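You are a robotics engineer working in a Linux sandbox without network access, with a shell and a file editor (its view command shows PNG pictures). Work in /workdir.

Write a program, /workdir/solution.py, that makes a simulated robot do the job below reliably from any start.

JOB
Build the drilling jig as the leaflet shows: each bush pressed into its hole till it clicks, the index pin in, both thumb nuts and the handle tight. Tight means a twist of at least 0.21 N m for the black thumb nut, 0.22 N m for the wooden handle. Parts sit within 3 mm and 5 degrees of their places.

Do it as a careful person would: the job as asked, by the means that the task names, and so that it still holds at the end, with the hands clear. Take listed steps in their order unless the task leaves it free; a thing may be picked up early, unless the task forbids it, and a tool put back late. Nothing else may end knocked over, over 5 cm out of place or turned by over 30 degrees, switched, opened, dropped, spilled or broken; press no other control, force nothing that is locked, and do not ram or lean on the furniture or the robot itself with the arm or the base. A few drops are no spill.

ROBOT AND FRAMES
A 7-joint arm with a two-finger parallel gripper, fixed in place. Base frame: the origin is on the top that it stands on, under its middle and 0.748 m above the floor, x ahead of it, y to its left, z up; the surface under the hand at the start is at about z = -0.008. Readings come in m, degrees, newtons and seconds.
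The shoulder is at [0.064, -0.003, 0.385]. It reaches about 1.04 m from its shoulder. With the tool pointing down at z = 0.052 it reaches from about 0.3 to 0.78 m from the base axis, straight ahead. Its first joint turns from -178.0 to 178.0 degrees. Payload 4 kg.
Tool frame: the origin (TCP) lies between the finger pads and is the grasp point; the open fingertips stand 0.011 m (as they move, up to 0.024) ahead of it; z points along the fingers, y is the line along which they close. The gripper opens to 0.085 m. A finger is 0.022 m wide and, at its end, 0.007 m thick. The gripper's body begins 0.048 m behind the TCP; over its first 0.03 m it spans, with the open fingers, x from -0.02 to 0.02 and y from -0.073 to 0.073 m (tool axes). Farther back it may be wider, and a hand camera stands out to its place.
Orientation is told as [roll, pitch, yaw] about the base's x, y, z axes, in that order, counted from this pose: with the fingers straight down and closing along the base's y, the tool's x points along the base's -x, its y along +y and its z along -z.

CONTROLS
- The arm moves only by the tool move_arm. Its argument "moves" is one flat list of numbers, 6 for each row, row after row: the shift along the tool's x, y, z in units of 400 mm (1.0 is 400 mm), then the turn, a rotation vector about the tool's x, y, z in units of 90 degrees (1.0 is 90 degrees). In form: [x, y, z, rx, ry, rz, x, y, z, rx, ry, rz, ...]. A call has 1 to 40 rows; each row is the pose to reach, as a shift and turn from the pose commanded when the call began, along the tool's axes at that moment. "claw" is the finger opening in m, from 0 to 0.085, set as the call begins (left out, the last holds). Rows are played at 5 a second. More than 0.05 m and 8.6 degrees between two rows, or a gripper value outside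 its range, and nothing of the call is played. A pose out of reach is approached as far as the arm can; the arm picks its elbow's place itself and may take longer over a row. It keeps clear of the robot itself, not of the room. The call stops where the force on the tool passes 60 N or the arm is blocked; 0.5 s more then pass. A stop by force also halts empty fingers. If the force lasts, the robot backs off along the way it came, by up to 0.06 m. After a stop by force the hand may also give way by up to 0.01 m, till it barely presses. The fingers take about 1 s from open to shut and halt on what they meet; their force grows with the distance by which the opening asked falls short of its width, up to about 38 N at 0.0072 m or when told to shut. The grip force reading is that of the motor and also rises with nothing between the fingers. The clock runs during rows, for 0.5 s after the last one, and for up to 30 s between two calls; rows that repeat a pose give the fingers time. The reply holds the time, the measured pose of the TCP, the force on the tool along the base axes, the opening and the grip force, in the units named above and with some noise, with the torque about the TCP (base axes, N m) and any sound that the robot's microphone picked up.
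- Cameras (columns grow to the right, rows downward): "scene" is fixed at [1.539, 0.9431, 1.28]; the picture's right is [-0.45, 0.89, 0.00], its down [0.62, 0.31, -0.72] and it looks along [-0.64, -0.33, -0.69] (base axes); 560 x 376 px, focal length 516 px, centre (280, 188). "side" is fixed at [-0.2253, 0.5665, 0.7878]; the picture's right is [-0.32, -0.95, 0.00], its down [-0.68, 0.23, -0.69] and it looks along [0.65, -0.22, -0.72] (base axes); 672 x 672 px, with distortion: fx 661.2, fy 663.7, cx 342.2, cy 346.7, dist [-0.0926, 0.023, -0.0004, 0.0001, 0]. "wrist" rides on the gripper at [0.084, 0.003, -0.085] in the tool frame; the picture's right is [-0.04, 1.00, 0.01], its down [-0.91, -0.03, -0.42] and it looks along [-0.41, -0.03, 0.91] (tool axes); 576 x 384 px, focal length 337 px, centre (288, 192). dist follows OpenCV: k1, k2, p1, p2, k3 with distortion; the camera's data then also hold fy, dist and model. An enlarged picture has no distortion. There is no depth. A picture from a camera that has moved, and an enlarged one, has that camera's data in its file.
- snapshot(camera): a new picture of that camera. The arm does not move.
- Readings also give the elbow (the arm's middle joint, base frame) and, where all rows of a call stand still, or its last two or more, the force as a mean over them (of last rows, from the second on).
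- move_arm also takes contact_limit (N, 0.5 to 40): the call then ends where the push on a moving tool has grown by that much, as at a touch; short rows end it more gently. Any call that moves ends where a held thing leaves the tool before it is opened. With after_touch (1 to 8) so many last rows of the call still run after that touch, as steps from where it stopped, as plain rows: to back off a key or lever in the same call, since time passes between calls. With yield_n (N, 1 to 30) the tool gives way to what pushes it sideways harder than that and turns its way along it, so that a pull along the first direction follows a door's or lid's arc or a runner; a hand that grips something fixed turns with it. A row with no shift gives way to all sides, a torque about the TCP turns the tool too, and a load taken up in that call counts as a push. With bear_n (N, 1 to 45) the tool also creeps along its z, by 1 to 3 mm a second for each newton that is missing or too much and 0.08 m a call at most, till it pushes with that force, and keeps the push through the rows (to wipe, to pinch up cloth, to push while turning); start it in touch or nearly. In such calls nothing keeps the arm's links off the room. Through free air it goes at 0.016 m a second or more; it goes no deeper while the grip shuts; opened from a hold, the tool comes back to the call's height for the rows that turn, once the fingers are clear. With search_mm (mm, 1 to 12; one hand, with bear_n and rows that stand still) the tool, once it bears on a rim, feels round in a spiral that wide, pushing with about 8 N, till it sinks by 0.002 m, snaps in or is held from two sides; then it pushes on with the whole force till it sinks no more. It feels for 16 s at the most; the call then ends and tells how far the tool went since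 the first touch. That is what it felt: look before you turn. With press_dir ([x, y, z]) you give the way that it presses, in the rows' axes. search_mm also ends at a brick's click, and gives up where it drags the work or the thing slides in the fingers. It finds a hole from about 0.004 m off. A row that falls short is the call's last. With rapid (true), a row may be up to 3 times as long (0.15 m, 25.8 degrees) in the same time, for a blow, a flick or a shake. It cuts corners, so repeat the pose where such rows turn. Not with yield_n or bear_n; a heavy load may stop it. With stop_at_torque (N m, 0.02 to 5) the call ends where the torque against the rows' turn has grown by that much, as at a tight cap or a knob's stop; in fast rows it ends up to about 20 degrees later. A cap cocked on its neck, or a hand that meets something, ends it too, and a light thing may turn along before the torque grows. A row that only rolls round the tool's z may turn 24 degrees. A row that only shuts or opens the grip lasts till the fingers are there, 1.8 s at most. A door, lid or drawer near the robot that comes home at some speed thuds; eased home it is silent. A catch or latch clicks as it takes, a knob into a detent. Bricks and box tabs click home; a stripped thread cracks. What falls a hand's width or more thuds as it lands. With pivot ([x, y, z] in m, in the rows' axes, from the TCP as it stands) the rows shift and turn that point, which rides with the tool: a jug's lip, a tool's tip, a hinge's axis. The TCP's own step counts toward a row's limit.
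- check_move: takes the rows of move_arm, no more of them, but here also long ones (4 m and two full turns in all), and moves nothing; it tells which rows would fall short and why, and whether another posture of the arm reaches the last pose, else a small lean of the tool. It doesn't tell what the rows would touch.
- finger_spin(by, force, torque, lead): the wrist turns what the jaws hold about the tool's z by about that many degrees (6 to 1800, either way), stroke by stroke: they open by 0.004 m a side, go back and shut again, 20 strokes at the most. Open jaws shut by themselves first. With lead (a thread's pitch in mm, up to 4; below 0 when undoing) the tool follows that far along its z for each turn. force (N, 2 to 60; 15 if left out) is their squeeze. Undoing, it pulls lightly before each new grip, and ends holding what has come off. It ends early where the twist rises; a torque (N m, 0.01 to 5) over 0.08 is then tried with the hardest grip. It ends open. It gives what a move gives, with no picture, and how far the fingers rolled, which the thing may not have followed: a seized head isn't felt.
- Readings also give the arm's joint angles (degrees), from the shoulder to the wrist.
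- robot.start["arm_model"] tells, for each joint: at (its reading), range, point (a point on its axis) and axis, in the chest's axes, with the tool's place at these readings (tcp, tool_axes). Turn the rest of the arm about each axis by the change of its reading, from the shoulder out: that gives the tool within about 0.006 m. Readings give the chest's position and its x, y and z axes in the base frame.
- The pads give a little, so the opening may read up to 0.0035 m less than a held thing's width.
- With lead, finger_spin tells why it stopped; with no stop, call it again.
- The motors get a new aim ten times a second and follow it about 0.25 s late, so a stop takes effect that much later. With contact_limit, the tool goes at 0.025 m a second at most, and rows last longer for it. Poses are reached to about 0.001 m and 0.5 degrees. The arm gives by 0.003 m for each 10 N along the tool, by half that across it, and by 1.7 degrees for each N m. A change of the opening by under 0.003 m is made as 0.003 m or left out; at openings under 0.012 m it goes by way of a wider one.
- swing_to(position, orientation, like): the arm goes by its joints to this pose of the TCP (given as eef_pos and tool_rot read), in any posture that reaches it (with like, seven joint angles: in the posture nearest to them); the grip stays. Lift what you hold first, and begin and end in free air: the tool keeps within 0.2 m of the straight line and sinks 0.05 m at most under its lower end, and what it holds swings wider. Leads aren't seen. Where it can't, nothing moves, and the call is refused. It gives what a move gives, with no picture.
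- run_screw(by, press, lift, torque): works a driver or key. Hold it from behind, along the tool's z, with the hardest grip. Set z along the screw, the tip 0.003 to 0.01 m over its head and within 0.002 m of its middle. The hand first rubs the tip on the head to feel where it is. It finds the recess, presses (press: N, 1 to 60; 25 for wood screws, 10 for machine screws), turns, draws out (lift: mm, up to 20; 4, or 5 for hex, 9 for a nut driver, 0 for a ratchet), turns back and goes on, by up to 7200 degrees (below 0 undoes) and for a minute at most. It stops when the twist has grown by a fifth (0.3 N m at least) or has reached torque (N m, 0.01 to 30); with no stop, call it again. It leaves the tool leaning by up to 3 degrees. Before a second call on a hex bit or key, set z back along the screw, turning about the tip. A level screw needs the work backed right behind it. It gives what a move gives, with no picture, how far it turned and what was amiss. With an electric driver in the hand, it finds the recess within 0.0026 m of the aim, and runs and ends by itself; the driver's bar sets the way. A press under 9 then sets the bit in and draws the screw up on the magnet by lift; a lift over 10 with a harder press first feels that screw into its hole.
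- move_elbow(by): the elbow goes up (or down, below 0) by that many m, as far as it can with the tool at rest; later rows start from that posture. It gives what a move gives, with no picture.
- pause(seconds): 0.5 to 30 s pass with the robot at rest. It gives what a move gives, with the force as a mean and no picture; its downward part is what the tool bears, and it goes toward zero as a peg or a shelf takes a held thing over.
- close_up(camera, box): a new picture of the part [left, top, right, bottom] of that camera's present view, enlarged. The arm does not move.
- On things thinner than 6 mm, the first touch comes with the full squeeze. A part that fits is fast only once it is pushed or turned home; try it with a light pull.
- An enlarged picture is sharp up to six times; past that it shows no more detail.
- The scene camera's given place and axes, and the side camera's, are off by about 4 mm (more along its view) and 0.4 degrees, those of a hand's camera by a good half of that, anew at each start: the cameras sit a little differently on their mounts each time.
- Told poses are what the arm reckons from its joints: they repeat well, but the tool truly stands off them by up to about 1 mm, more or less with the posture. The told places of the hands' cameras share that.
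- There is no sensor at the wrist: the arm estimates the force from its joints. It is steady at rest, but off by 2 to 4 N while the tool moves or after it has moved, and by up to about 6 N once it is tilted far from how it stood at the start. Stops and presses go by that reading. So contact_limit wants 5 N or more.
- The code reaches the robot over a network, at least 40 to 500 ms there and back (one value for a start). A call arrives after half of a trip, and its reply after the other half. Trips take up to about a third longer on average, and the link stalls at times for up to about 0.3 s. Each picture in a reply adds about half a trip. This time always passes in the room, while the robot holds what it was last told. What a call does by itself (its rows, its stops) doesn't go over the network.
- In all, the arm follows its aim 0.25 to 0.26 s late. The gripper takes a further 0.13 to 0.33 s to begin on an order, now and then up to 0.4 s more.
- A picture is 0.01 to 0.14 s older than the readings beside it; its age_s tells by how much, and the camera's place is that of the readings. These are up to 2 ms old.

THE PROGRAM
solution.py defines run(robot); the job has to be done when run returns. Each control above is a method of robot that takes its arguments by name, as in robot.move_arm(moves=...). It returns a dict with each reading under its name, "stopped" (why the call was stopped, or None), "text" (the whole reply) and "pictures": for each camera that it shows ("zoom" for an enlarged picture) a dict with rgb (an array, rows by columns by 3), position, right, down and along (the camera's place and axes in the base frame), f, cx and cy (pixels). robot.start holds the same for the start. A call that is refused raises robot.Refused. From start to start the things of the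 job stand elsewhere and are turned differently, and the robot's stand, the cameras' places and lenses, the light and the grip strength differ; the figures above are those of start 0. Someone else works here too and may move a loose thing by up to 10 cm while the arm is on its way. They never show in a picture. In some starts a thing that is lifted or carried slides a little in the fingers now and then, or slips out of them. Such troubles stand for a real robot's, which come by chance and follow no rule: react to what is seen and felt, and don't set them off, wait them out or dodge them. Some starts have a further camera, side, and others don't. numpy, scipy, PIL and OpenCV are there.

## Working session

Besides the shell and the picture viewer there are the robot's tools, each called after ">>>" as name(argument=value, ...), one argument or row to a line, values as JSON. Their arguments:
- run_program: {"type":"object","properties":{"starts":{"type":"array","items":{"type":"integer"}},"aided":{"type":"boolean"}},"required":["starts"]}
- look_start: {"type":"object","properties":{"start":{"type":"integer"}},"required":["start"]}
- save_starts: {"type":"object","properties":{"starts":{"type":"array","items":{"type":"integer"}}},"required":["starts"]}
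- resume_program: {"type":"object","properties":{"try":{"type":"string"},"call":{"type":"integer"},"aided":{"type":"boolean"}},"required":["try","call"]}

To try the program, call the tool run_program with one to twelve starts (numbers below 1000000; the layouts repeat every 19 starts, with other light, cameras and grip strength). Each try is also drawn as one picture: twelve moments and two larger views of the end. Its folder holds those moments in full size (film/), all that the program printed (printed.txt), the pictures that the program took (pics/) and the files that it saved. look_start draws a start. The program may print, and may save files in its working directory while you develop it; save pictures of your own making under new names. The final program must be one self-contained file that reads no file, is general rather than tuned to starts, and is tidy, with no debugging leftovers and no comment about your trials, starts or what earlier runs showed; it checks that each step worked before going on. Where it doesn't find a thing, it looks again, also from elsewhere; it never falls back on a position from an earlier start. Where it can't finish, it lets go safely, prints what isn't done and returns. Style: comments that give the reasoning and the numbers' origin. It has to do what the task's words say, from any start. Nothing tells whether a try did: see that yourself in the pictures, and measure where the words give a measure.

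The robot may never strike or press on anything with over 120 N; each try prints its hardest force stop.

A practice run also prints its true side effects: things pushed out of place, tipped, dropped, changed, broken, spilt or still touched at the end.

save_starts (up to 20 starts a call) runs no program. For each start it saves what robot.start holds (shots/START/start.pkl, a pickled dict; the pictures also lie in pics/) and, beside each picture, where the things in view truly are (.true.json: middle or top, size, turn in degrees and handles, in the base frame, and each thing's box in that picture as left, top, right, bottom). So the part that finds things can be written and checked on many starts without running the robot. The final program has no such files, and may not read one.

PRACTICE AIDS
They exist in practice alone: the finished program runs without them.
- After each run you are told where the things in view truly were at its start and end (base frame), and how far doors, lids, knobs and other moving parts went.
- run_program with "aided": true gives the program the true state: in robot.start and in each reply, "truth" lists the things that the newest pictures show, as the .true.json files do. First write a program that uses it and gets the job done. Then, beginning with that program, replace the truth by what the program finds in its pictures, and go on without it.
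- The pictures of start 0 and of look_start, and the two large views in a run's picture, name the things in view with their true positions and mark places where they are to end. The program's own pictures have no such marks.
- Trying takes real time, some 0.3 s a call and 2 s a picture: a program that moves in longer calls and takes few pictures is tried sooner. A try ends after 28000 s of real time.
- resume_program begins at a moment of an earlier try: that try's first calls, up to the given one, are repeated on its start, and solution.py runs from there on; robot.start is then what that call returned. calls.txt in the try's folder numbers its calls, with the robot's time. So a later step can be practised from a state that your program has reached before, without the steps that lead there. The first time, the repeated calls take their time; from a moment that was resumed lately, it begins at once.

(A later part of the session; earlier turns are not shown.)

View /workdir/view/a.png

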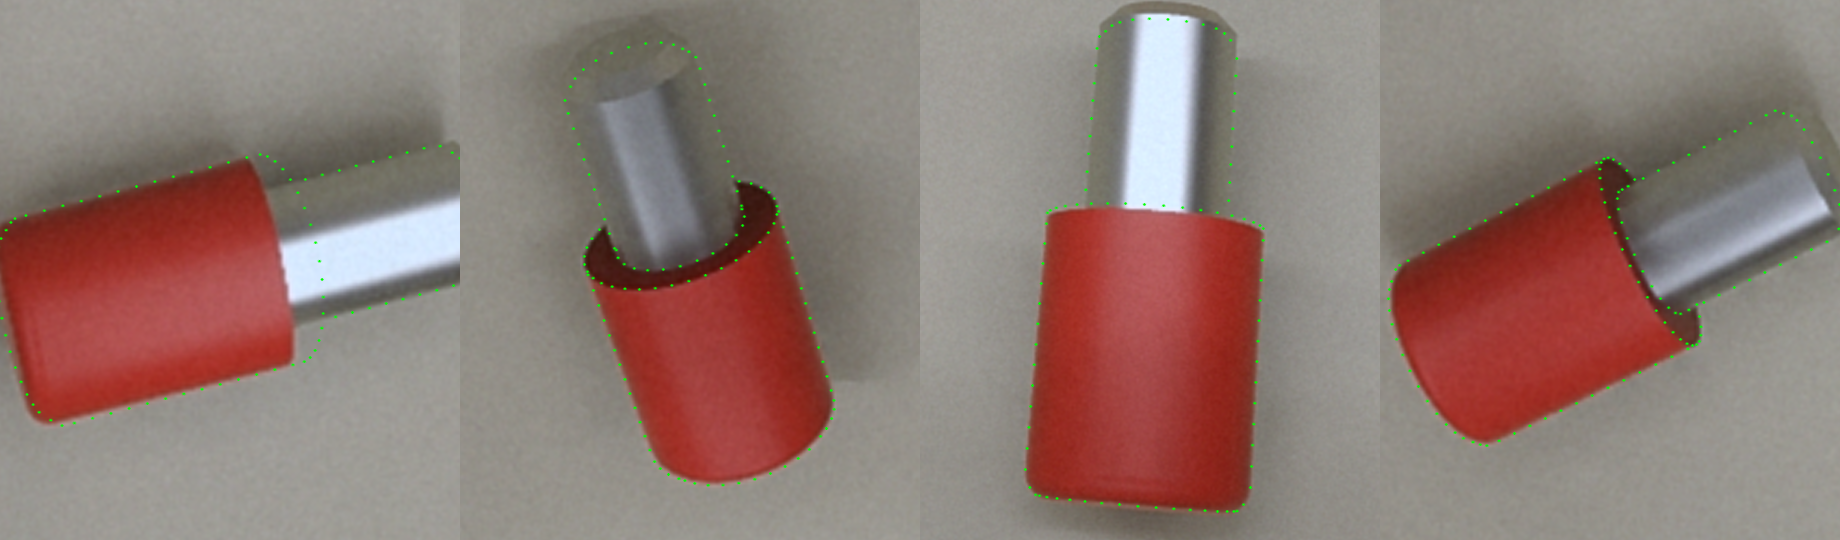

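```bash
cd /workdir && wc -l src/*.py && cat dev/build.sh && cat src/10_geometry.py src/20_collision.py src/30_shapes.py
```

```text
  159 src/10_geometry.py
  200 src/20_collision.py
  238 src/30_shapes.py
   94 src/35_grips.py
  394 src/40_vision.py
  125 src/50_arm.py
  274 src/60_bench.py
  184 src/70_handling.py
  237 src/80_job.py
 1905 total
#!/bin/bash
cd /workdir; cat src/*.py "$@" > solution.py
import itertools
from contextlib import suppress
from dataclasses import dataclass

import cv2
import numpy as np
from scipy import ndimage
from scipy.spatial.transform import Rotation

# ---------------------------------------------------------------------------
# Geometry. Lengths are in m, angles in radians, and a pose is a 4 x 4 matrix.
# ---------------------------------------------------------------------------

MM = 0.001
DEG = np.pi / 180
EX, EY, UP = np.eye(3)
TOOL_DOWN = np.diag([-1.0, 1.0, -1.0])  # the tool's axes when tool_rot reads zero


class Setback(Exception):
    """A step did not work; the caller looks again and tries another way."""


def norm(v):
    return np.sqrt(np.einsum("...i,...i", v, v))


def unit(v):
    return np.asarray(v) / np.maximum(norm(v), 1e-12)[..., None]


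def turn(axis, angle):
    """Rotation matrices about one unit axis, for any array of angles."""
    k = np.cross(np.eye(3), axis)
    angle = np.asarray(angle, float)[..., None, None]
    return np.eye(3) + np.sin(angle) * k + (1 - np.cos(angle)) * (k @ k)


def turn_onto(a, b):
    """The shortest rotation that takes direction a to direction b."""
    axis = np.cross(a, b)
    return turn(unit(axis), np.arctan2(norm(axis), np.dot(a, b)))


def pose(position=(0, 0, 0), axes=np.eye(3)):
    position = np.asarray(position, float)
    T = np.zeros(np.broadcast_shapes(position.shape[:-1], axes.shape[:-2]) + (4, 4))
    T[..., :3, :3], T[..., :3, 3], T[..., 3, 3] = axes, position, 1
    return T


def small_pose(x):
    """The pose given by a shift x[:3] and a rotation vector x[3:]."""
    return pose(x[:3], turn(unit(x[3:]), norm(x[3:])))


def origin(T):
    return T[..., :3, 3]


def axes_of(T):
    return T[..., :3, :3]


def z_axis(T):
    return T[..., :3, 2]


def shifted(T, by):
    return pose(origin(T) + by, axes_of(T))


def apply(T, points):
    return np.asarray(points) @ axes_of(T).T + origin(T)


def heading(angle):
    return np.stack([np.cos(angle), np.sin(angle), np.zeros_like(angle)], -1)


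def bearing(v):
    return np.arctan2(v[..., 1], v[..., 0])


def circle(n):
    return np.arange(n) * 2 * np.pi / n


def grid(*ranges):
    return np.stack(np.meshgrid(*ranges), -1).reshape(-1, len(ranges))


def best_of(scored):
    return max(scored, key=lambda pair: pair[0])[1]


inverse = np.linalg.inv

# ---------------------------------------------------------------------------
# The arm's kinematics: robot.start["arm_model"] with all joints turned to zero.
# ---------------------------------------------------------------------------

SHOULDER = np.array([0.06, 0.0, 0.3848])
UPPER_ARM, FOREARM, WRIST_TO_TCP = 0.4208, 0.3143, 0.3097
UPPER_ARM_OFFSET, FOREARM_OFFSET = -0.0118, 0.0130
JOINT_MIN = np.array([-175, -126, -175, 2, -175, -117, -175]) * DEG
JOINT_MAX = np.array([175, 126, 175, 145, 175, 117, 175]) * DEG


def forward(q):
    """Tool poses, elbow points and wrist points for an array of joint angles."""
    q = np.moveaxis(q, -1, 0)
    R = turn(UP, q[0]) @ turn(EY, q[1])
    elbow = SHOULDER + R @ [0, UPPER_ARM_OFFSET, UPPER_ARM]
    R = R @ turn(UP, -q[2]) @ turn(EY, q[3])
    wrist = elbow + R @ [0, FOREARM_OFFSET, FOREARM]
    R = R @ turn(UP, -q[4]) @ turn(EY, q[5]) @ turn(UP, np.pi - q[6])
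    return pose(wrist + R[..., 2] * WRIST_TO_TCP, R), elbow, wrist


def backward(T, q3, wrist_side):
    """Joint angles for tool poses, given joint 3 and the sign of joint 6; NaN out of reach.

    The wrist's distance from the shoulder fixes the elbow, its direction the first two
    joints, and the rotation that is left the last three.
    """
    w = origin(T) - z_axis(T) * WRIST_TO_TCP - SHOULDER
    s3, c3 = np.sin(q3), np.cos(q3)
    a, b = 2 * UPPER_ARM * FOREARM, -2 * UPPER_ARM_OFFSET * FOREARM * s3
    c = (norm(w) ** 2 - UPPER_ARM ** 2 - FOREARM ** 2 - UPPER_ARM_OFFSET ** 2
         - FOREARM_OFFSET ** 2 - 2 * UPPER_ARM_OFFSET * FOREARM_OFFSET * c3)
    with np.errstate(invalid="ignore"):
        q4 = np.arctan2(b, a) + np.arccos(c / np.hypot(a, b))
        x = c3 * FOREARM * np.sin(q4) + s3 * FOREARM_OFFSET
        y = -s3 * FOREARM * np.sin(q4) + c3 * FOREARM_OFFSET + UPPER_ARM_OFFSET
        z = UPPER_ARM + FOREARM * np.cos(q4)
        ahead = np.sqrt(x * x + z * z - w[..., 2] ** 2)
    q1 = bearing(w) - np.arctan2(y, ahead)
    q2 = np.arctan2(ahead, w[..., 2]) - np.arctan2(x, z)
    q3 = q3 + 0 * q1
    R = turn(UP, q1) @ turn(EY, q2) @ turn(UP, -q3) @ turn(EY, q4)
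    M = np.swapaxes(R, -1, -2) @ axes_of(T)
    q5 = -np.arctan2(wrist_side * M[..., 1, 2], wrist_side * M[..., 0, 2])
    q6 = wrist_side * np.arccos(np.clip(M[..., 2, 2], -1, 1))
    q7 = np.pi - np.arctan2(wrist_side * M[..., 2, 1], -wrist_side * M[..., 2, 0])
    return (np.stack([q1, q2, q3, q4, q5, q6, q7], -1) + np.pi) % (2 * np.pi) - np.pi


def joint_room(q):
    """How far the joint nearest to its end is from it; below zero where q is no posture."""
    return np.nan_to_num(np.minimum(q - JOINT_MIN, JOINT_MAX - q), nan=-1).min(-1)


def strain(q):
    """A cost that favours a high elbow and joints well inside their ranges."""
    near_end = np.maximum(0, 1 - np.minimum(q - JOINT_MIN, JOINT_MAX - q) / (20 * DEG))
    return 0.5 * q[..., 2] ** 2 + 0.05 * q[..., 4] ** 2 + 2 * (near_end ** 2).sum(-1)


# ---------------------------------------------------------------------------
# Keeping clear: the robot is a set of balls, the room a set of boxes and cylinders.
# ---------------------------------------------------------------------------

FULL_OPENING = 0.085
PAD_HALF_WIDTH = 0.011
FAR = 0.05  # clearances beyond this are all alike


@dataclass
class Solid:
    """A box of these half sizes about a pose, or the cylinder along z within that box."""
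    T: np.ndarray
    half: tuple
    is_round: bool = False

    def distance(self, points):
        d = np.abs((points - origin(self.T)) @ axes_of(self.T))
        if self.is_round:
            d = np.stack([np.hypot(d[..., 0], d[..., 1]), d[..., 2]], -1) - self.half[1:]
        else:
            d = d - self.half
        return norm(np.maximum(d, 0)) + np.minimum(d.max(-1), 0)

    def corners(self):
        return apply(self.T, np.array(list(itertools.product((-1, 1), repeat=3))) * self.half)

    def top(self):
        return self.corners()[:, 2].max()


def behind(solids, points, eye):
    """Which points the solids hide from eye. Cylinders count as their boxes."""
    hidden = np.zeros((eye - points).shape[:-1], bool)
    for solid in solids:
        local = inverse(solid.T)
        start = apply(local, points)
        ray = apply(local, eye) - start + 1e-12
        a, b = (-np.array(solid.half) - start) / ray, (solid.half - start) / ray
        enters, leaves = np.minimum(a, b).max(-1), np.maximum(a, b).min(-1)
        hidden |= (enters < leaves) & (leaves > 0.004) & (enters < 1)
    return hidden


# The robot's own stand, measured in the fixed cameras' pictures: slab, foot, column, pole.
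STAND = [Solid(pose((0.015, 0.035, 0.085)), (0.107, 0.177, 0.017)),
         Solid(pose((0.0, 0.0, 0.03)), (0.105, 0.105, 0.045), True),
         Solid(pose((0.06, 0.0, 0.27)), (0.055, 0.055, 0.17), True),
         Solid(pose((-0.06, 0.16, 0.7)), (0.04, 0.04, 0.6), True)]


def fingertip(opening):
    """How far the fingertips stand ahead of the TCP: they ride on links 57.5 mm long."""
    return np.sqrt(0.0575 ** 2 - (opening / 2 - 0.0055) ** 2) - 0.0332


def finger_corners(opening):
    """The corners of the finger on the +y side: of its pad, and of the rib behind that."""
    corners = [*itertools.product((-11, 11), (0, 7.5), (0, -38)),
               *itertools.product((-7.5, 7.5), (14.5,), (-7, -40))]
    return np.array(corners) * MM + [0, opening / 2, fingertip(opening)]


def hand_balls(opening):
    """Rows of (x, y, z, radius) that cover the hand, from side views of it."""
    y, tip = opening / 2 / MM, fingertip(opening) / MM
    finger = [(x, y + 3.5, tip - z, 3.5) for x in (-7.5, 0, 7.5) for z in (3.5, 10, 17, 25, 33)]
    finger += [(*corner, 0) for corner in finger_corners(opening) / MM]
    finger += [(0, y + 7, tip - z, 7) for z in (11, 20, 30)]
    finger += [(x, y + out, tip - z, 11) for x in (-5, 5) for out, z in ((11, 45), (24, 50))]
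    finger += [(x, y / 2 + 11, tip / 2 - 58, 12) for x in (-10, 10)]
    finger += [(0, y / 2 + 43, tip - 70, 18), (0, 60, tip - 92, 18), (0, 14, -64, 20),
               (0, 25, -86, 24)]
    balls = finger + [(x, -y, z, r) for x, y, z, r in finger]
    balls += [(0, 0, -z, 47) for z in (125, 160, 195, 230, 265)]
    balls += [(-42, y, z, 18) for y in (-12, 12) for z in (-93, -110)]  # the box at the back
    balls += [(81, 0, -98, 27), (52, 0, -113, 18)]  # the camera and its bracket
    balls += [(55, y, -152, 26) for y in (-26, 0, 26)]  # the housing above them
    return np.array(balls) * MM


def ball_centres(T, balls):
    return balls[:, :3] @ np.swapaxes(axes_of(T), -1, -2) + origin(T)[..., None, :]


def tip_height(T, opening):
    """The height of the fingers' lowest corner."""
    corners = np.vstack([finger_corners(opening) * [1, side, 1] for side in (-1, 1)])
    return ball_centres(T, corners)[..., 2].min(-1)


class Room:
    """The table and the solids on it, as they matter to one movement."""

    def __init__(self, table, solids):
        self.table, self.solids = table, STAND + list(solids)

    def solid_gap(self, centres, radii):
        """The least distance of each set of balls from the solids; centres is (..., balls, 3)."""
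        radii = np.broadcast_to(radii, centres.shape[:-1])
        gap = np.full(radii.shape, FAR)
        lows, highs = ([centres[..., k] + side * radii for k in range(3)] for side in (-1, 1))
        for solid in self.solids:
            corners = solid.corners()
            low, high = corners.min(0) - FAR, corners.max(0) + FAR
            near = lows[2] < high[2]
            for k in (0, 1):
                near &= (highs[k] > low[k]) & (lows[k] < high[k])
            gap[near] = np.minimum(gap[near], solid.distance(centres[near]) - radii[near])
        return gap.min(-1)

    def gap(self, centres, radii):
        return np.minimum((centres[..., 2] - radii).min(-1) - self.table,
                          self.solid_gap(centres, radii))

    def arm_gap(self, q):
        """Clearance of wrist, forearm and elbow, and of the hand from the upper arm."""
        T, elbow, wrist = (a[..., None, :] if k else a for k, a in enumerate(forward(q)))
        along = np.linspace(0, 1, 6)[:, None]
        upper = elbow + (SHOULDER - elbow) * along
        centres = np.concatenate([wrist + (elbow - wrist) * along, upper[..., 1:4, :]], -2)
        gap = self.gap(centres, np.array([72, 65, 55, 55, 65, 75, 65, 55, 55]) * MM)
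        hand = wrist + (origin(T)[..., None, :] - wrist) * along[2:]
        apart = norm(hand[..., :, None, :] - upper[..., None, :, :]).min((-1, -2))
        return np.minimum(gap, apart - 0.14)

    def postures(self, ways, now):
        """The best posture to begin each way (ways, poses, 4, 4) in, and its cost.

        Joint 3 is the arm's spare freedom; it hardly changes in a straight move, so it is
        held along a way. The cost is infinite where no posture follows the whole way.
        """
        q3 = np.repeat(np.array([0, -15, 15, -30, 30, -50, 50, -75, 75]) * DEG, 2)
        side = np.resize([1, -1], len(q3))
        q = backward(ways[:, None], q3[:, None], side[:, None])
        steady = np.abs(np.nan_to_num(np.diff(q, axis=2))).sum(2).max(-1) < 50 * DEG
        usable = (joint_room(q).min(-1) > 2.5 * DEG) & (q[..., 3].min(-1) > 12 * DEG) & steady
        cost = np.full(usable.shape, np.inf)
        if usable.any():
            good = q[usable]
            gap = self.arm_gap(good).min(-1)
            cost[usable] = np.where(gap > 5 * MM, strain(good).max(-1) + (1 - gap / FAR) ** 2
                                    + 0.15 * norm(good[:, 0] - now), np.inf)
        best = cost.argmin(1)
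        rows = np.arange(len(ways))
        return q[rows, best, 0], cost[rows, best]

    def rate(self, ways, balls, now):
        """As postures, but a way also costs more the closer the balls come to anything."""
        centres, radii = ball_centres(ways, balls), balls[:, 3] * 1.1
        gap = self.solid_gap(centres, radii).min(-1)
        free = np.minimum(gap, (centres[..., 2] - radii).min((1, 2)) - self.table) > 0.5 * MM
        q, cost = np.zeros((len(ways), 7)), np.full(len(ways), np.inf)
        q[free], cost[free] = self.postures(ways[free], now)
        return q, cost + 4 * np.exp(-gap.clip(0) / (4 * MM))

    def route(self, start, goal, balls, rng, refusals=0):
        """Postures through which straight joint moves lead clear from start to goal.

        Short and low routes are tried first. They keep 25 mm clear, except near an end that
        is itself closer than that. Once the robot has refused two, the plain ones are skipped.
        """
        def gaps(q):
            return np.minimum(self.gap(ball_centres(forward(q)[0], balls), balls[:, 3]),
                              self.arm_gap(q))

        def clear(a, b):
            for step in (8 * DEG, 1 * DEG):
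                q = np.linspace(a, b, int(norm(b - a) / step) + 2)
                wanted = np.minimum(25 * MM, (end_gaps + 0.03 * norm(q[:, None] - ends)).min(1))
                if joint_room(q).min() < -1 * DEG or (gaps(q) < wanted - 2 * MM).any():
                    return False
            return True

        def raised(q, height):
            up = backward(shifted(forward(q)[0], UP * height), q[2], np.copysign(1, q[5]))
            if joint_room(up) > 0 and np.abs(up - q).max() < 60 * DEG:
                return up
            return q - np.eye(7)[1] * height / 0.6  # lift by the shoulder alone

        def candidates():
            yield []
            for height in (0.04, 0.08, 0.14):
                yield [raised((start + goal) / 2, height)]
                yield [raised(start, height), raised(goal, height)]
            for spread in np.linspace(0.05, 0.7, 500):
                shares = np.sort(rng.uniform(-0.3, 1.3, rng.integers(1, 4))).clip(0, 1)
                yield [np.clip(raised(start + (goal - start) * s, rng.uniform(0, 0.1 + spread / 2))
                               + rng.normal(0, spread, 7) * rng.random(),
                               JOINT_MIN + 4 * DEG, JOINT_MAX - 4 * DEG) for s in shares]

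        ends = np.array([start, goal])
        end_gaps = gaps(ends)
        for vias in itertools.islice(candidates(), 100 * max(0, refusals - 1), None):
            stops = [start, *vias, goal]
            if all(clear(a, b) for a, b in zip(stops, stops[1:])):
                return stops[1:]
        return None


# ---------------------------------------------------------------------------
# What the things look like. Sizes are in mm here, measured in enlarged pictures. A shape's
# origin is the middle of its underside as it sits in the finished jig.
# ---------------------------------------------------------------------------


def block_of(x, y, low, high, at=(0, 0), is_round=False):
    return Solid(pose(np.array([*at, (low + high) / 2]) * MM),
                 (x / 2 * MM, y / 2 * MM, (high - low) / 2 * MM), is_round)


def placed(solids, T):
    return [Solid(T @ s.T, s.half, s.is_round) for s in solids]


def ring_edges(centre, radius, spacing=1.5 * MM):
    angles = circle(max(8, int(2 * np.pi * radius / spacing)))
    return centre + heading(angles) * radius, heading(angles + np.pi / 2)


def line_edges(a, b, spacing=1.5 * MM):
    n = max(1, int(norm(b - a) / spacing))
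    return a + (b - a) * ((np.arange(n) + 0.5) / n)[:, None], np.tile(unit(b - a), (n, 1))


def moved_edges(T, points, tangents):
    return apply(T, points), tangents @ axes_of(T).T


def joined(edges):
    return tuple(np.concatenate(part) for part in zip(*edges))


class Turned:
    """A solid of revolution, given by its section (radius, height) from the bottom bore up."""

    def __init__(self, section, solids):
        self.section, self.solids = np.array(section) * MM, solids
        self.radius, self.height = self.section.max(0)

    def edges(self, eye):
        """Points and tangents of the rims and outlines seen from eye, all in its own frame."""
        start, end = self.section, np.roll(self.section, -1, 0)
        normals = unit((end - start)[:, ::-1] * [1, -1])
        levels = (normals * start).sum(1) - normals[:, 1] * eye[2]
        found = []
        for k, (radius, z) in enumerate(start):
            if radius > 0:
                points, tangents = ring_edges(UP * z, radius)
                outward = points[:, :2] @ eye[:2] / radius
                before, after = (normals[j, 0] * outward > levels[j] for j in (k - 1, k))
                sharp = normals[k - 1] @ normals[k] < 0.5
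                shows = before | after if sharp else before ^ after
                found.append((points[shows], tangents[shows]))
            span = normals[k, 0] * norm(eye[:2])
            if abs(levels[k]) < abs(span) and k < len(start) - 1:
                for side in (-1, 1):
                    out = heading(bearing(eye) + side * np.arccos(levels[k] / span))
                    found.append(line_edges(out * radius + UP * z,
                                            out * end[k, 0] + UP * end[k, 1]))
        points, tangents = joined(found)
        sight = points + unit(eye - points) * np.geomspace(0.4 * MM, self.height, 24)[:, None, None]
        shows = ~self.contains(sight).any(0)
        return points[shows], tangents[shows]

    def contains(self, points):
        r, z = norm(points[..., :2]), points[..., 2]
        outer = np.interp(z, self.section[1:-1, 1], self.section[1:-1, 0], left=0, right=0)
        return (r < outer - 0.1 * MM) & (r > self.section[-1, 0] + 0.1 * MM)


class Flat:
    """A thing with flat faces.

    Each of edges is ((points, tangents), normal, normal) and shows when one of these two
    faces does. Each of sides is (pose at rest, a, b): in that pose a long edge runs level
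    along x from a to b, and the thing can be found by it.
    """

    def __init__(self, edges, solids, sides):
        self.points, self.tangents = joined([edge[0] for edge in edges])
        self.normals = np.concatenate([np.tile(e[1:], (len(e[0][0]), 1, 1)) for e in edges])
        self.solids, self.sides = solids, sides
        self.radius, _, self.height = solids[0].corners().max(0)

    def edges(self, eye):
        shows = (self.normals @ unit(eye - self.points)[..., None] > 0.1).any((1, 2))
        return self.points[shows], self.tangents[shows]


class Assembly:
    """Shapes that are fast to one another, as (shape, pose), and solids that lie on them."""

    def __init__(self, members, covers):
        self.members, self.covers = members, covers
        self.radius, self.height = members[0][0].radius, members[0][0].height
        self.solids = self.solids_without(None)

    def solids_without(self, member):
        return self.covers + [solid for m in self.members if m is not member
                              for solid in placed(m[0].solids, m[1])]

    def edges(self, eye):
        found = []
        for member in self.members:
            shape, T = member
            points, tangents = moved_edges(T, *shape.edges(apply(inverse(T), eye)))
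            shows = ~behind(self.solids_without(member), points, eye)
            found.append((points[shows], tangents[shows]))
        return joined(found)


def board(length, width, height, rests, holes=(), bore=0):
    """A board that may rest on so many of these: its face, its long side, its end."""
    body, edges, sides = block_of(length, width, 0, height), [], []
    for k in range(3):
        along, a, b = np.roll(np.eye(3), k, 0)
        for faces in itertools.product((a, -a), (b, -b)):
            ends = origin(body.T) + (sum(faces) + [-along, along]) * body.half
            edges.append((line_edges(*ends, 4 * MM), *faces))
    for hole, (z, face) in itertools.product(holes, ((0, -UP), (height, UP))):
        edges.append((ring_edges(np.array([*hole, z]) * MM, bore / 2 * MM), face, face))
    for R in (np.eye(3), turn(EX, np.pi / 2), np.roll(np.eye(3), 1, 1))[:rests]:
        x, y, z = np.abs(R) @ body.half
        rest = pose(UP * z, R) @ inverse(body.T)
        sides += [(rest, *np.array([(-x, edge, 2 * z), (x, edge, 2 * z)])) for edge in (-y, y)]
    return Flat(edges, [body], sides)


def bush(bore):
    return Turned([(bore / 2, 0), (5.93, 0), (5.93, 16), (8.97, 16), (8.97, 28), (bore / 2, 28)],
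                  [block_of(12, 12, 0, 16, is_round=True), block_of(18, 18, 16, 28, is_round=True)])


def open_fingers():
    """The edges that the hand camera sees on the open fingers, in the tool's frame."""
    lines = np.array([((-11, 0.07, -6), (-11, 0.07, -34)), ((-6, 0, 0), (6, 0, 0)),
                      ((11, 2, -3.3), (11, 5.5, -3.3)), ((11, 1.47, -5), (11, 1.47, -34)),
                      ((11, 6.6, -14), (11, 6.6, -34)), ((11, 2.5, -37.3), (11, 6, -37.3))])
    lines = lines * MM + [0, FULL_OPENING / 2, fingertip(FULL_OPENING)]
    return Flat([(line_edges(*line * [1, side, 1], 0.8 * MM), EX, EX)
                 for line in lines for side in (-1, 1)], [block_of(22, 100, 0, 11)], [])


PLATE_TOP, STUD_TOP = 24 * MM, 62 * MM
HOLES = [(-112 + 32 * k, -35) for k in range(8)]
STUDS = [(-85, 35), (0, 35), (85, 35)]
STUD = Turned([(0, 0), (4, 0), (4, 37), (3.1, 37.9), (3.1, 38), (0, 38)],
              [block_of(8, 8, 0, 38, is_round=True)])

# The leaflet's page is 420 x 300 mm and leans back by 30 degrees on a foot and two struts.
# In the page's frame x runs to the right and y up from the middle of its lower edge. Its
# "from above" panel draws the finished jig about this point, at this scale.
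PAGE = pose(UP * 4 * MM, turn(EX, 60 * DEG))
DRAWING_AT, DRAWING_SCALE = np.array([100, 44.5]), 0.525


def leaflet():
    drawn = [(DRAWING_AT + np.multiply(at, DRAWING_SCALE), np.multiply(size, DRAWING_SCALE))
             for at, size in (((0, 0), (280, 130)), (STUDS[1], (250, 36)))]
    edges, sides = [], []
    for at, size in [((0, 150), (420, 300))] + drawn:
        square = np.array([(-1, -1, 0), (1, -1, 0), (1, 1, 0), (-1, 1, 0)]) / 2
        c = apply(PAGE, (square * [*size, 0] + [*at, 0]) * MM)
        edges += [(line_edges(c[k - 1], c[k], size[0] / 40 * MM), z_axis(PAGE), z_axis(PAGE))
                  for k in range(4)]
        sides += [(pose(), c[0], c[1]), (pose(), c[3], c[2])]
    stand = [block_of(424, 192, 0, 5, (0, 99)), block_of(270, 90, 0, 150, (0, 140))]
    return Flat(edges, placed([block_of(424, 304, -6, 1, (0, 150))], PAGE) + stand, sides[:4])


@dataclass(eq=False)
class Kind:
    name: str
    shape: object
    colour: str = ""
    grip_at: float = 0.0  # height of the middle of the band that the pads take it by
    grip_width: float = 0.0
    grip_depth: float = 0.0  # how far the fingertips go past that middle
    rests: tuple = ()  # the ways it can lie: its axis' tilt, and its origin's height
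    max_lean: float = 0.0  # of the tool against the part's axis, when it is fitted


def part_kind(name, shape, colour, grip, rests, max_lean):
    return Kind(name, shape, colour, *np.array(grip) * MM,
                np.array([(0, 0), *rests]) * [DEG, MM], max_lean * DEG)


ON_ITS_SIDE = (79.4, 5.9), (90, 9)  # with the shank's end on the table, or in the air
GOLD = part_kind("gold bush", bush(7.6), "gold", (23, 18, 7.5), [*ON_ITS_SIDE, (180, 28)], 55)
SILVER = part_kind("silver bush", bush(4.7), "grey", (23, 18, 7.5), [*ON_ITS_SIDE, (180, 28)], 55)
PIN = part_kind("index pin", Turned(
    [(0, 0), (5.93, 0), (5.93, 16), (8.94, 16), (8.94, 37), (6.7, 40), (0, 40)],
    [block_of(12, 12, 0, 16, is_round=True), block_of(18, 18, 16, 40, is_round=True)]),
    "red", (30, 18, 11), [*ON_ITS_SIDE, (180, 40)], 55)
SPACER = part_kind("spacer", Turned(
    [(4.5, 0), (13, 0), (13, 8), (4.5, 8)], [block_of(26, 26, 0, 8, is_round=True)]),
    "grey", (4, 26, 3), [], 40)
NUT = part_kind("thumb nut", Turned(
    [(4.2, 0), (9, 0), (9, 6), (14.7, 6), (14.7, 18), (4.2, 18)],
    [block_of(30, 30, 0, 18, is_round=True)]),
    "black", (12, 29.5, 7), [(90, 14.5), (180, 18)], 50)
HANDLE = part_kind("handle", Turned(
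    [(4.2, 0), (11.9, 0), (11.9, 22), (13.8, 30), (19.9, 40), (19.9, 54.2), (16.3, 58.2), (8.2, 62),
     (0, 62)],
    [block_of(26, 26, 0, 30, is_round=True), block_of(40, 40, 30, 62, is_round=True)]),
    "wood", (47, 40, 9), [(79, 11.8), (180, 62)], 55)
FENCE = part_kind("fence", board(250, 36, 18, 2, [(x, 0) for x, _ in STUDS], 9.2),
                  "wood", (9, 36, 7), [], 30)
PLATE = Kind("jig plate", board(280, 130, 24, 1, HOLES, 12.2))
BLOCK = Kind("drilled block", board(164, 94, 22, 3), colour="wood")
LEAFLET = Kind("leaflet", leaflet())
TURNED_KINDS = (GOLD, SILVER, PIN, SPACER, NUT, HANDLE)
FLAT_KINDS = (LEAFLET, PLATE, FENCE, BLOCK)


def middle(kind, T):
    return origin(T) + z_axis(T) * kind.shape.height / 2


def at_rest(kind, tilt, yaw, spot):
    """The pose of a part with its middle over spot, in the rest that is nearest to that tilt."""
    tilt, height = min(kind.rests, key=lambda rest: abs(rest[0] - tilt))
    R = turn(UP, yaw) @ turn(EY, tilt)
    return pose(spot + UP * height - R[..., 2] * [1, 1, 0] * kind.shape.height / 2, R)


def underside(kind, T):
    """The height of what a thing at rest stands on."""
    if kind in TURNED_KINDS:
        return T[2, 3] - at_rest(kind, tilt_of(T), 0, np.zeros(3))[2, 3]
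    return apply(T, kind.shape.solids[-1].corners())[:, 2].min()


def tilt_of(T):
    return np.arccos(np.clip(T[..., 2, 2], -1, 1))
```

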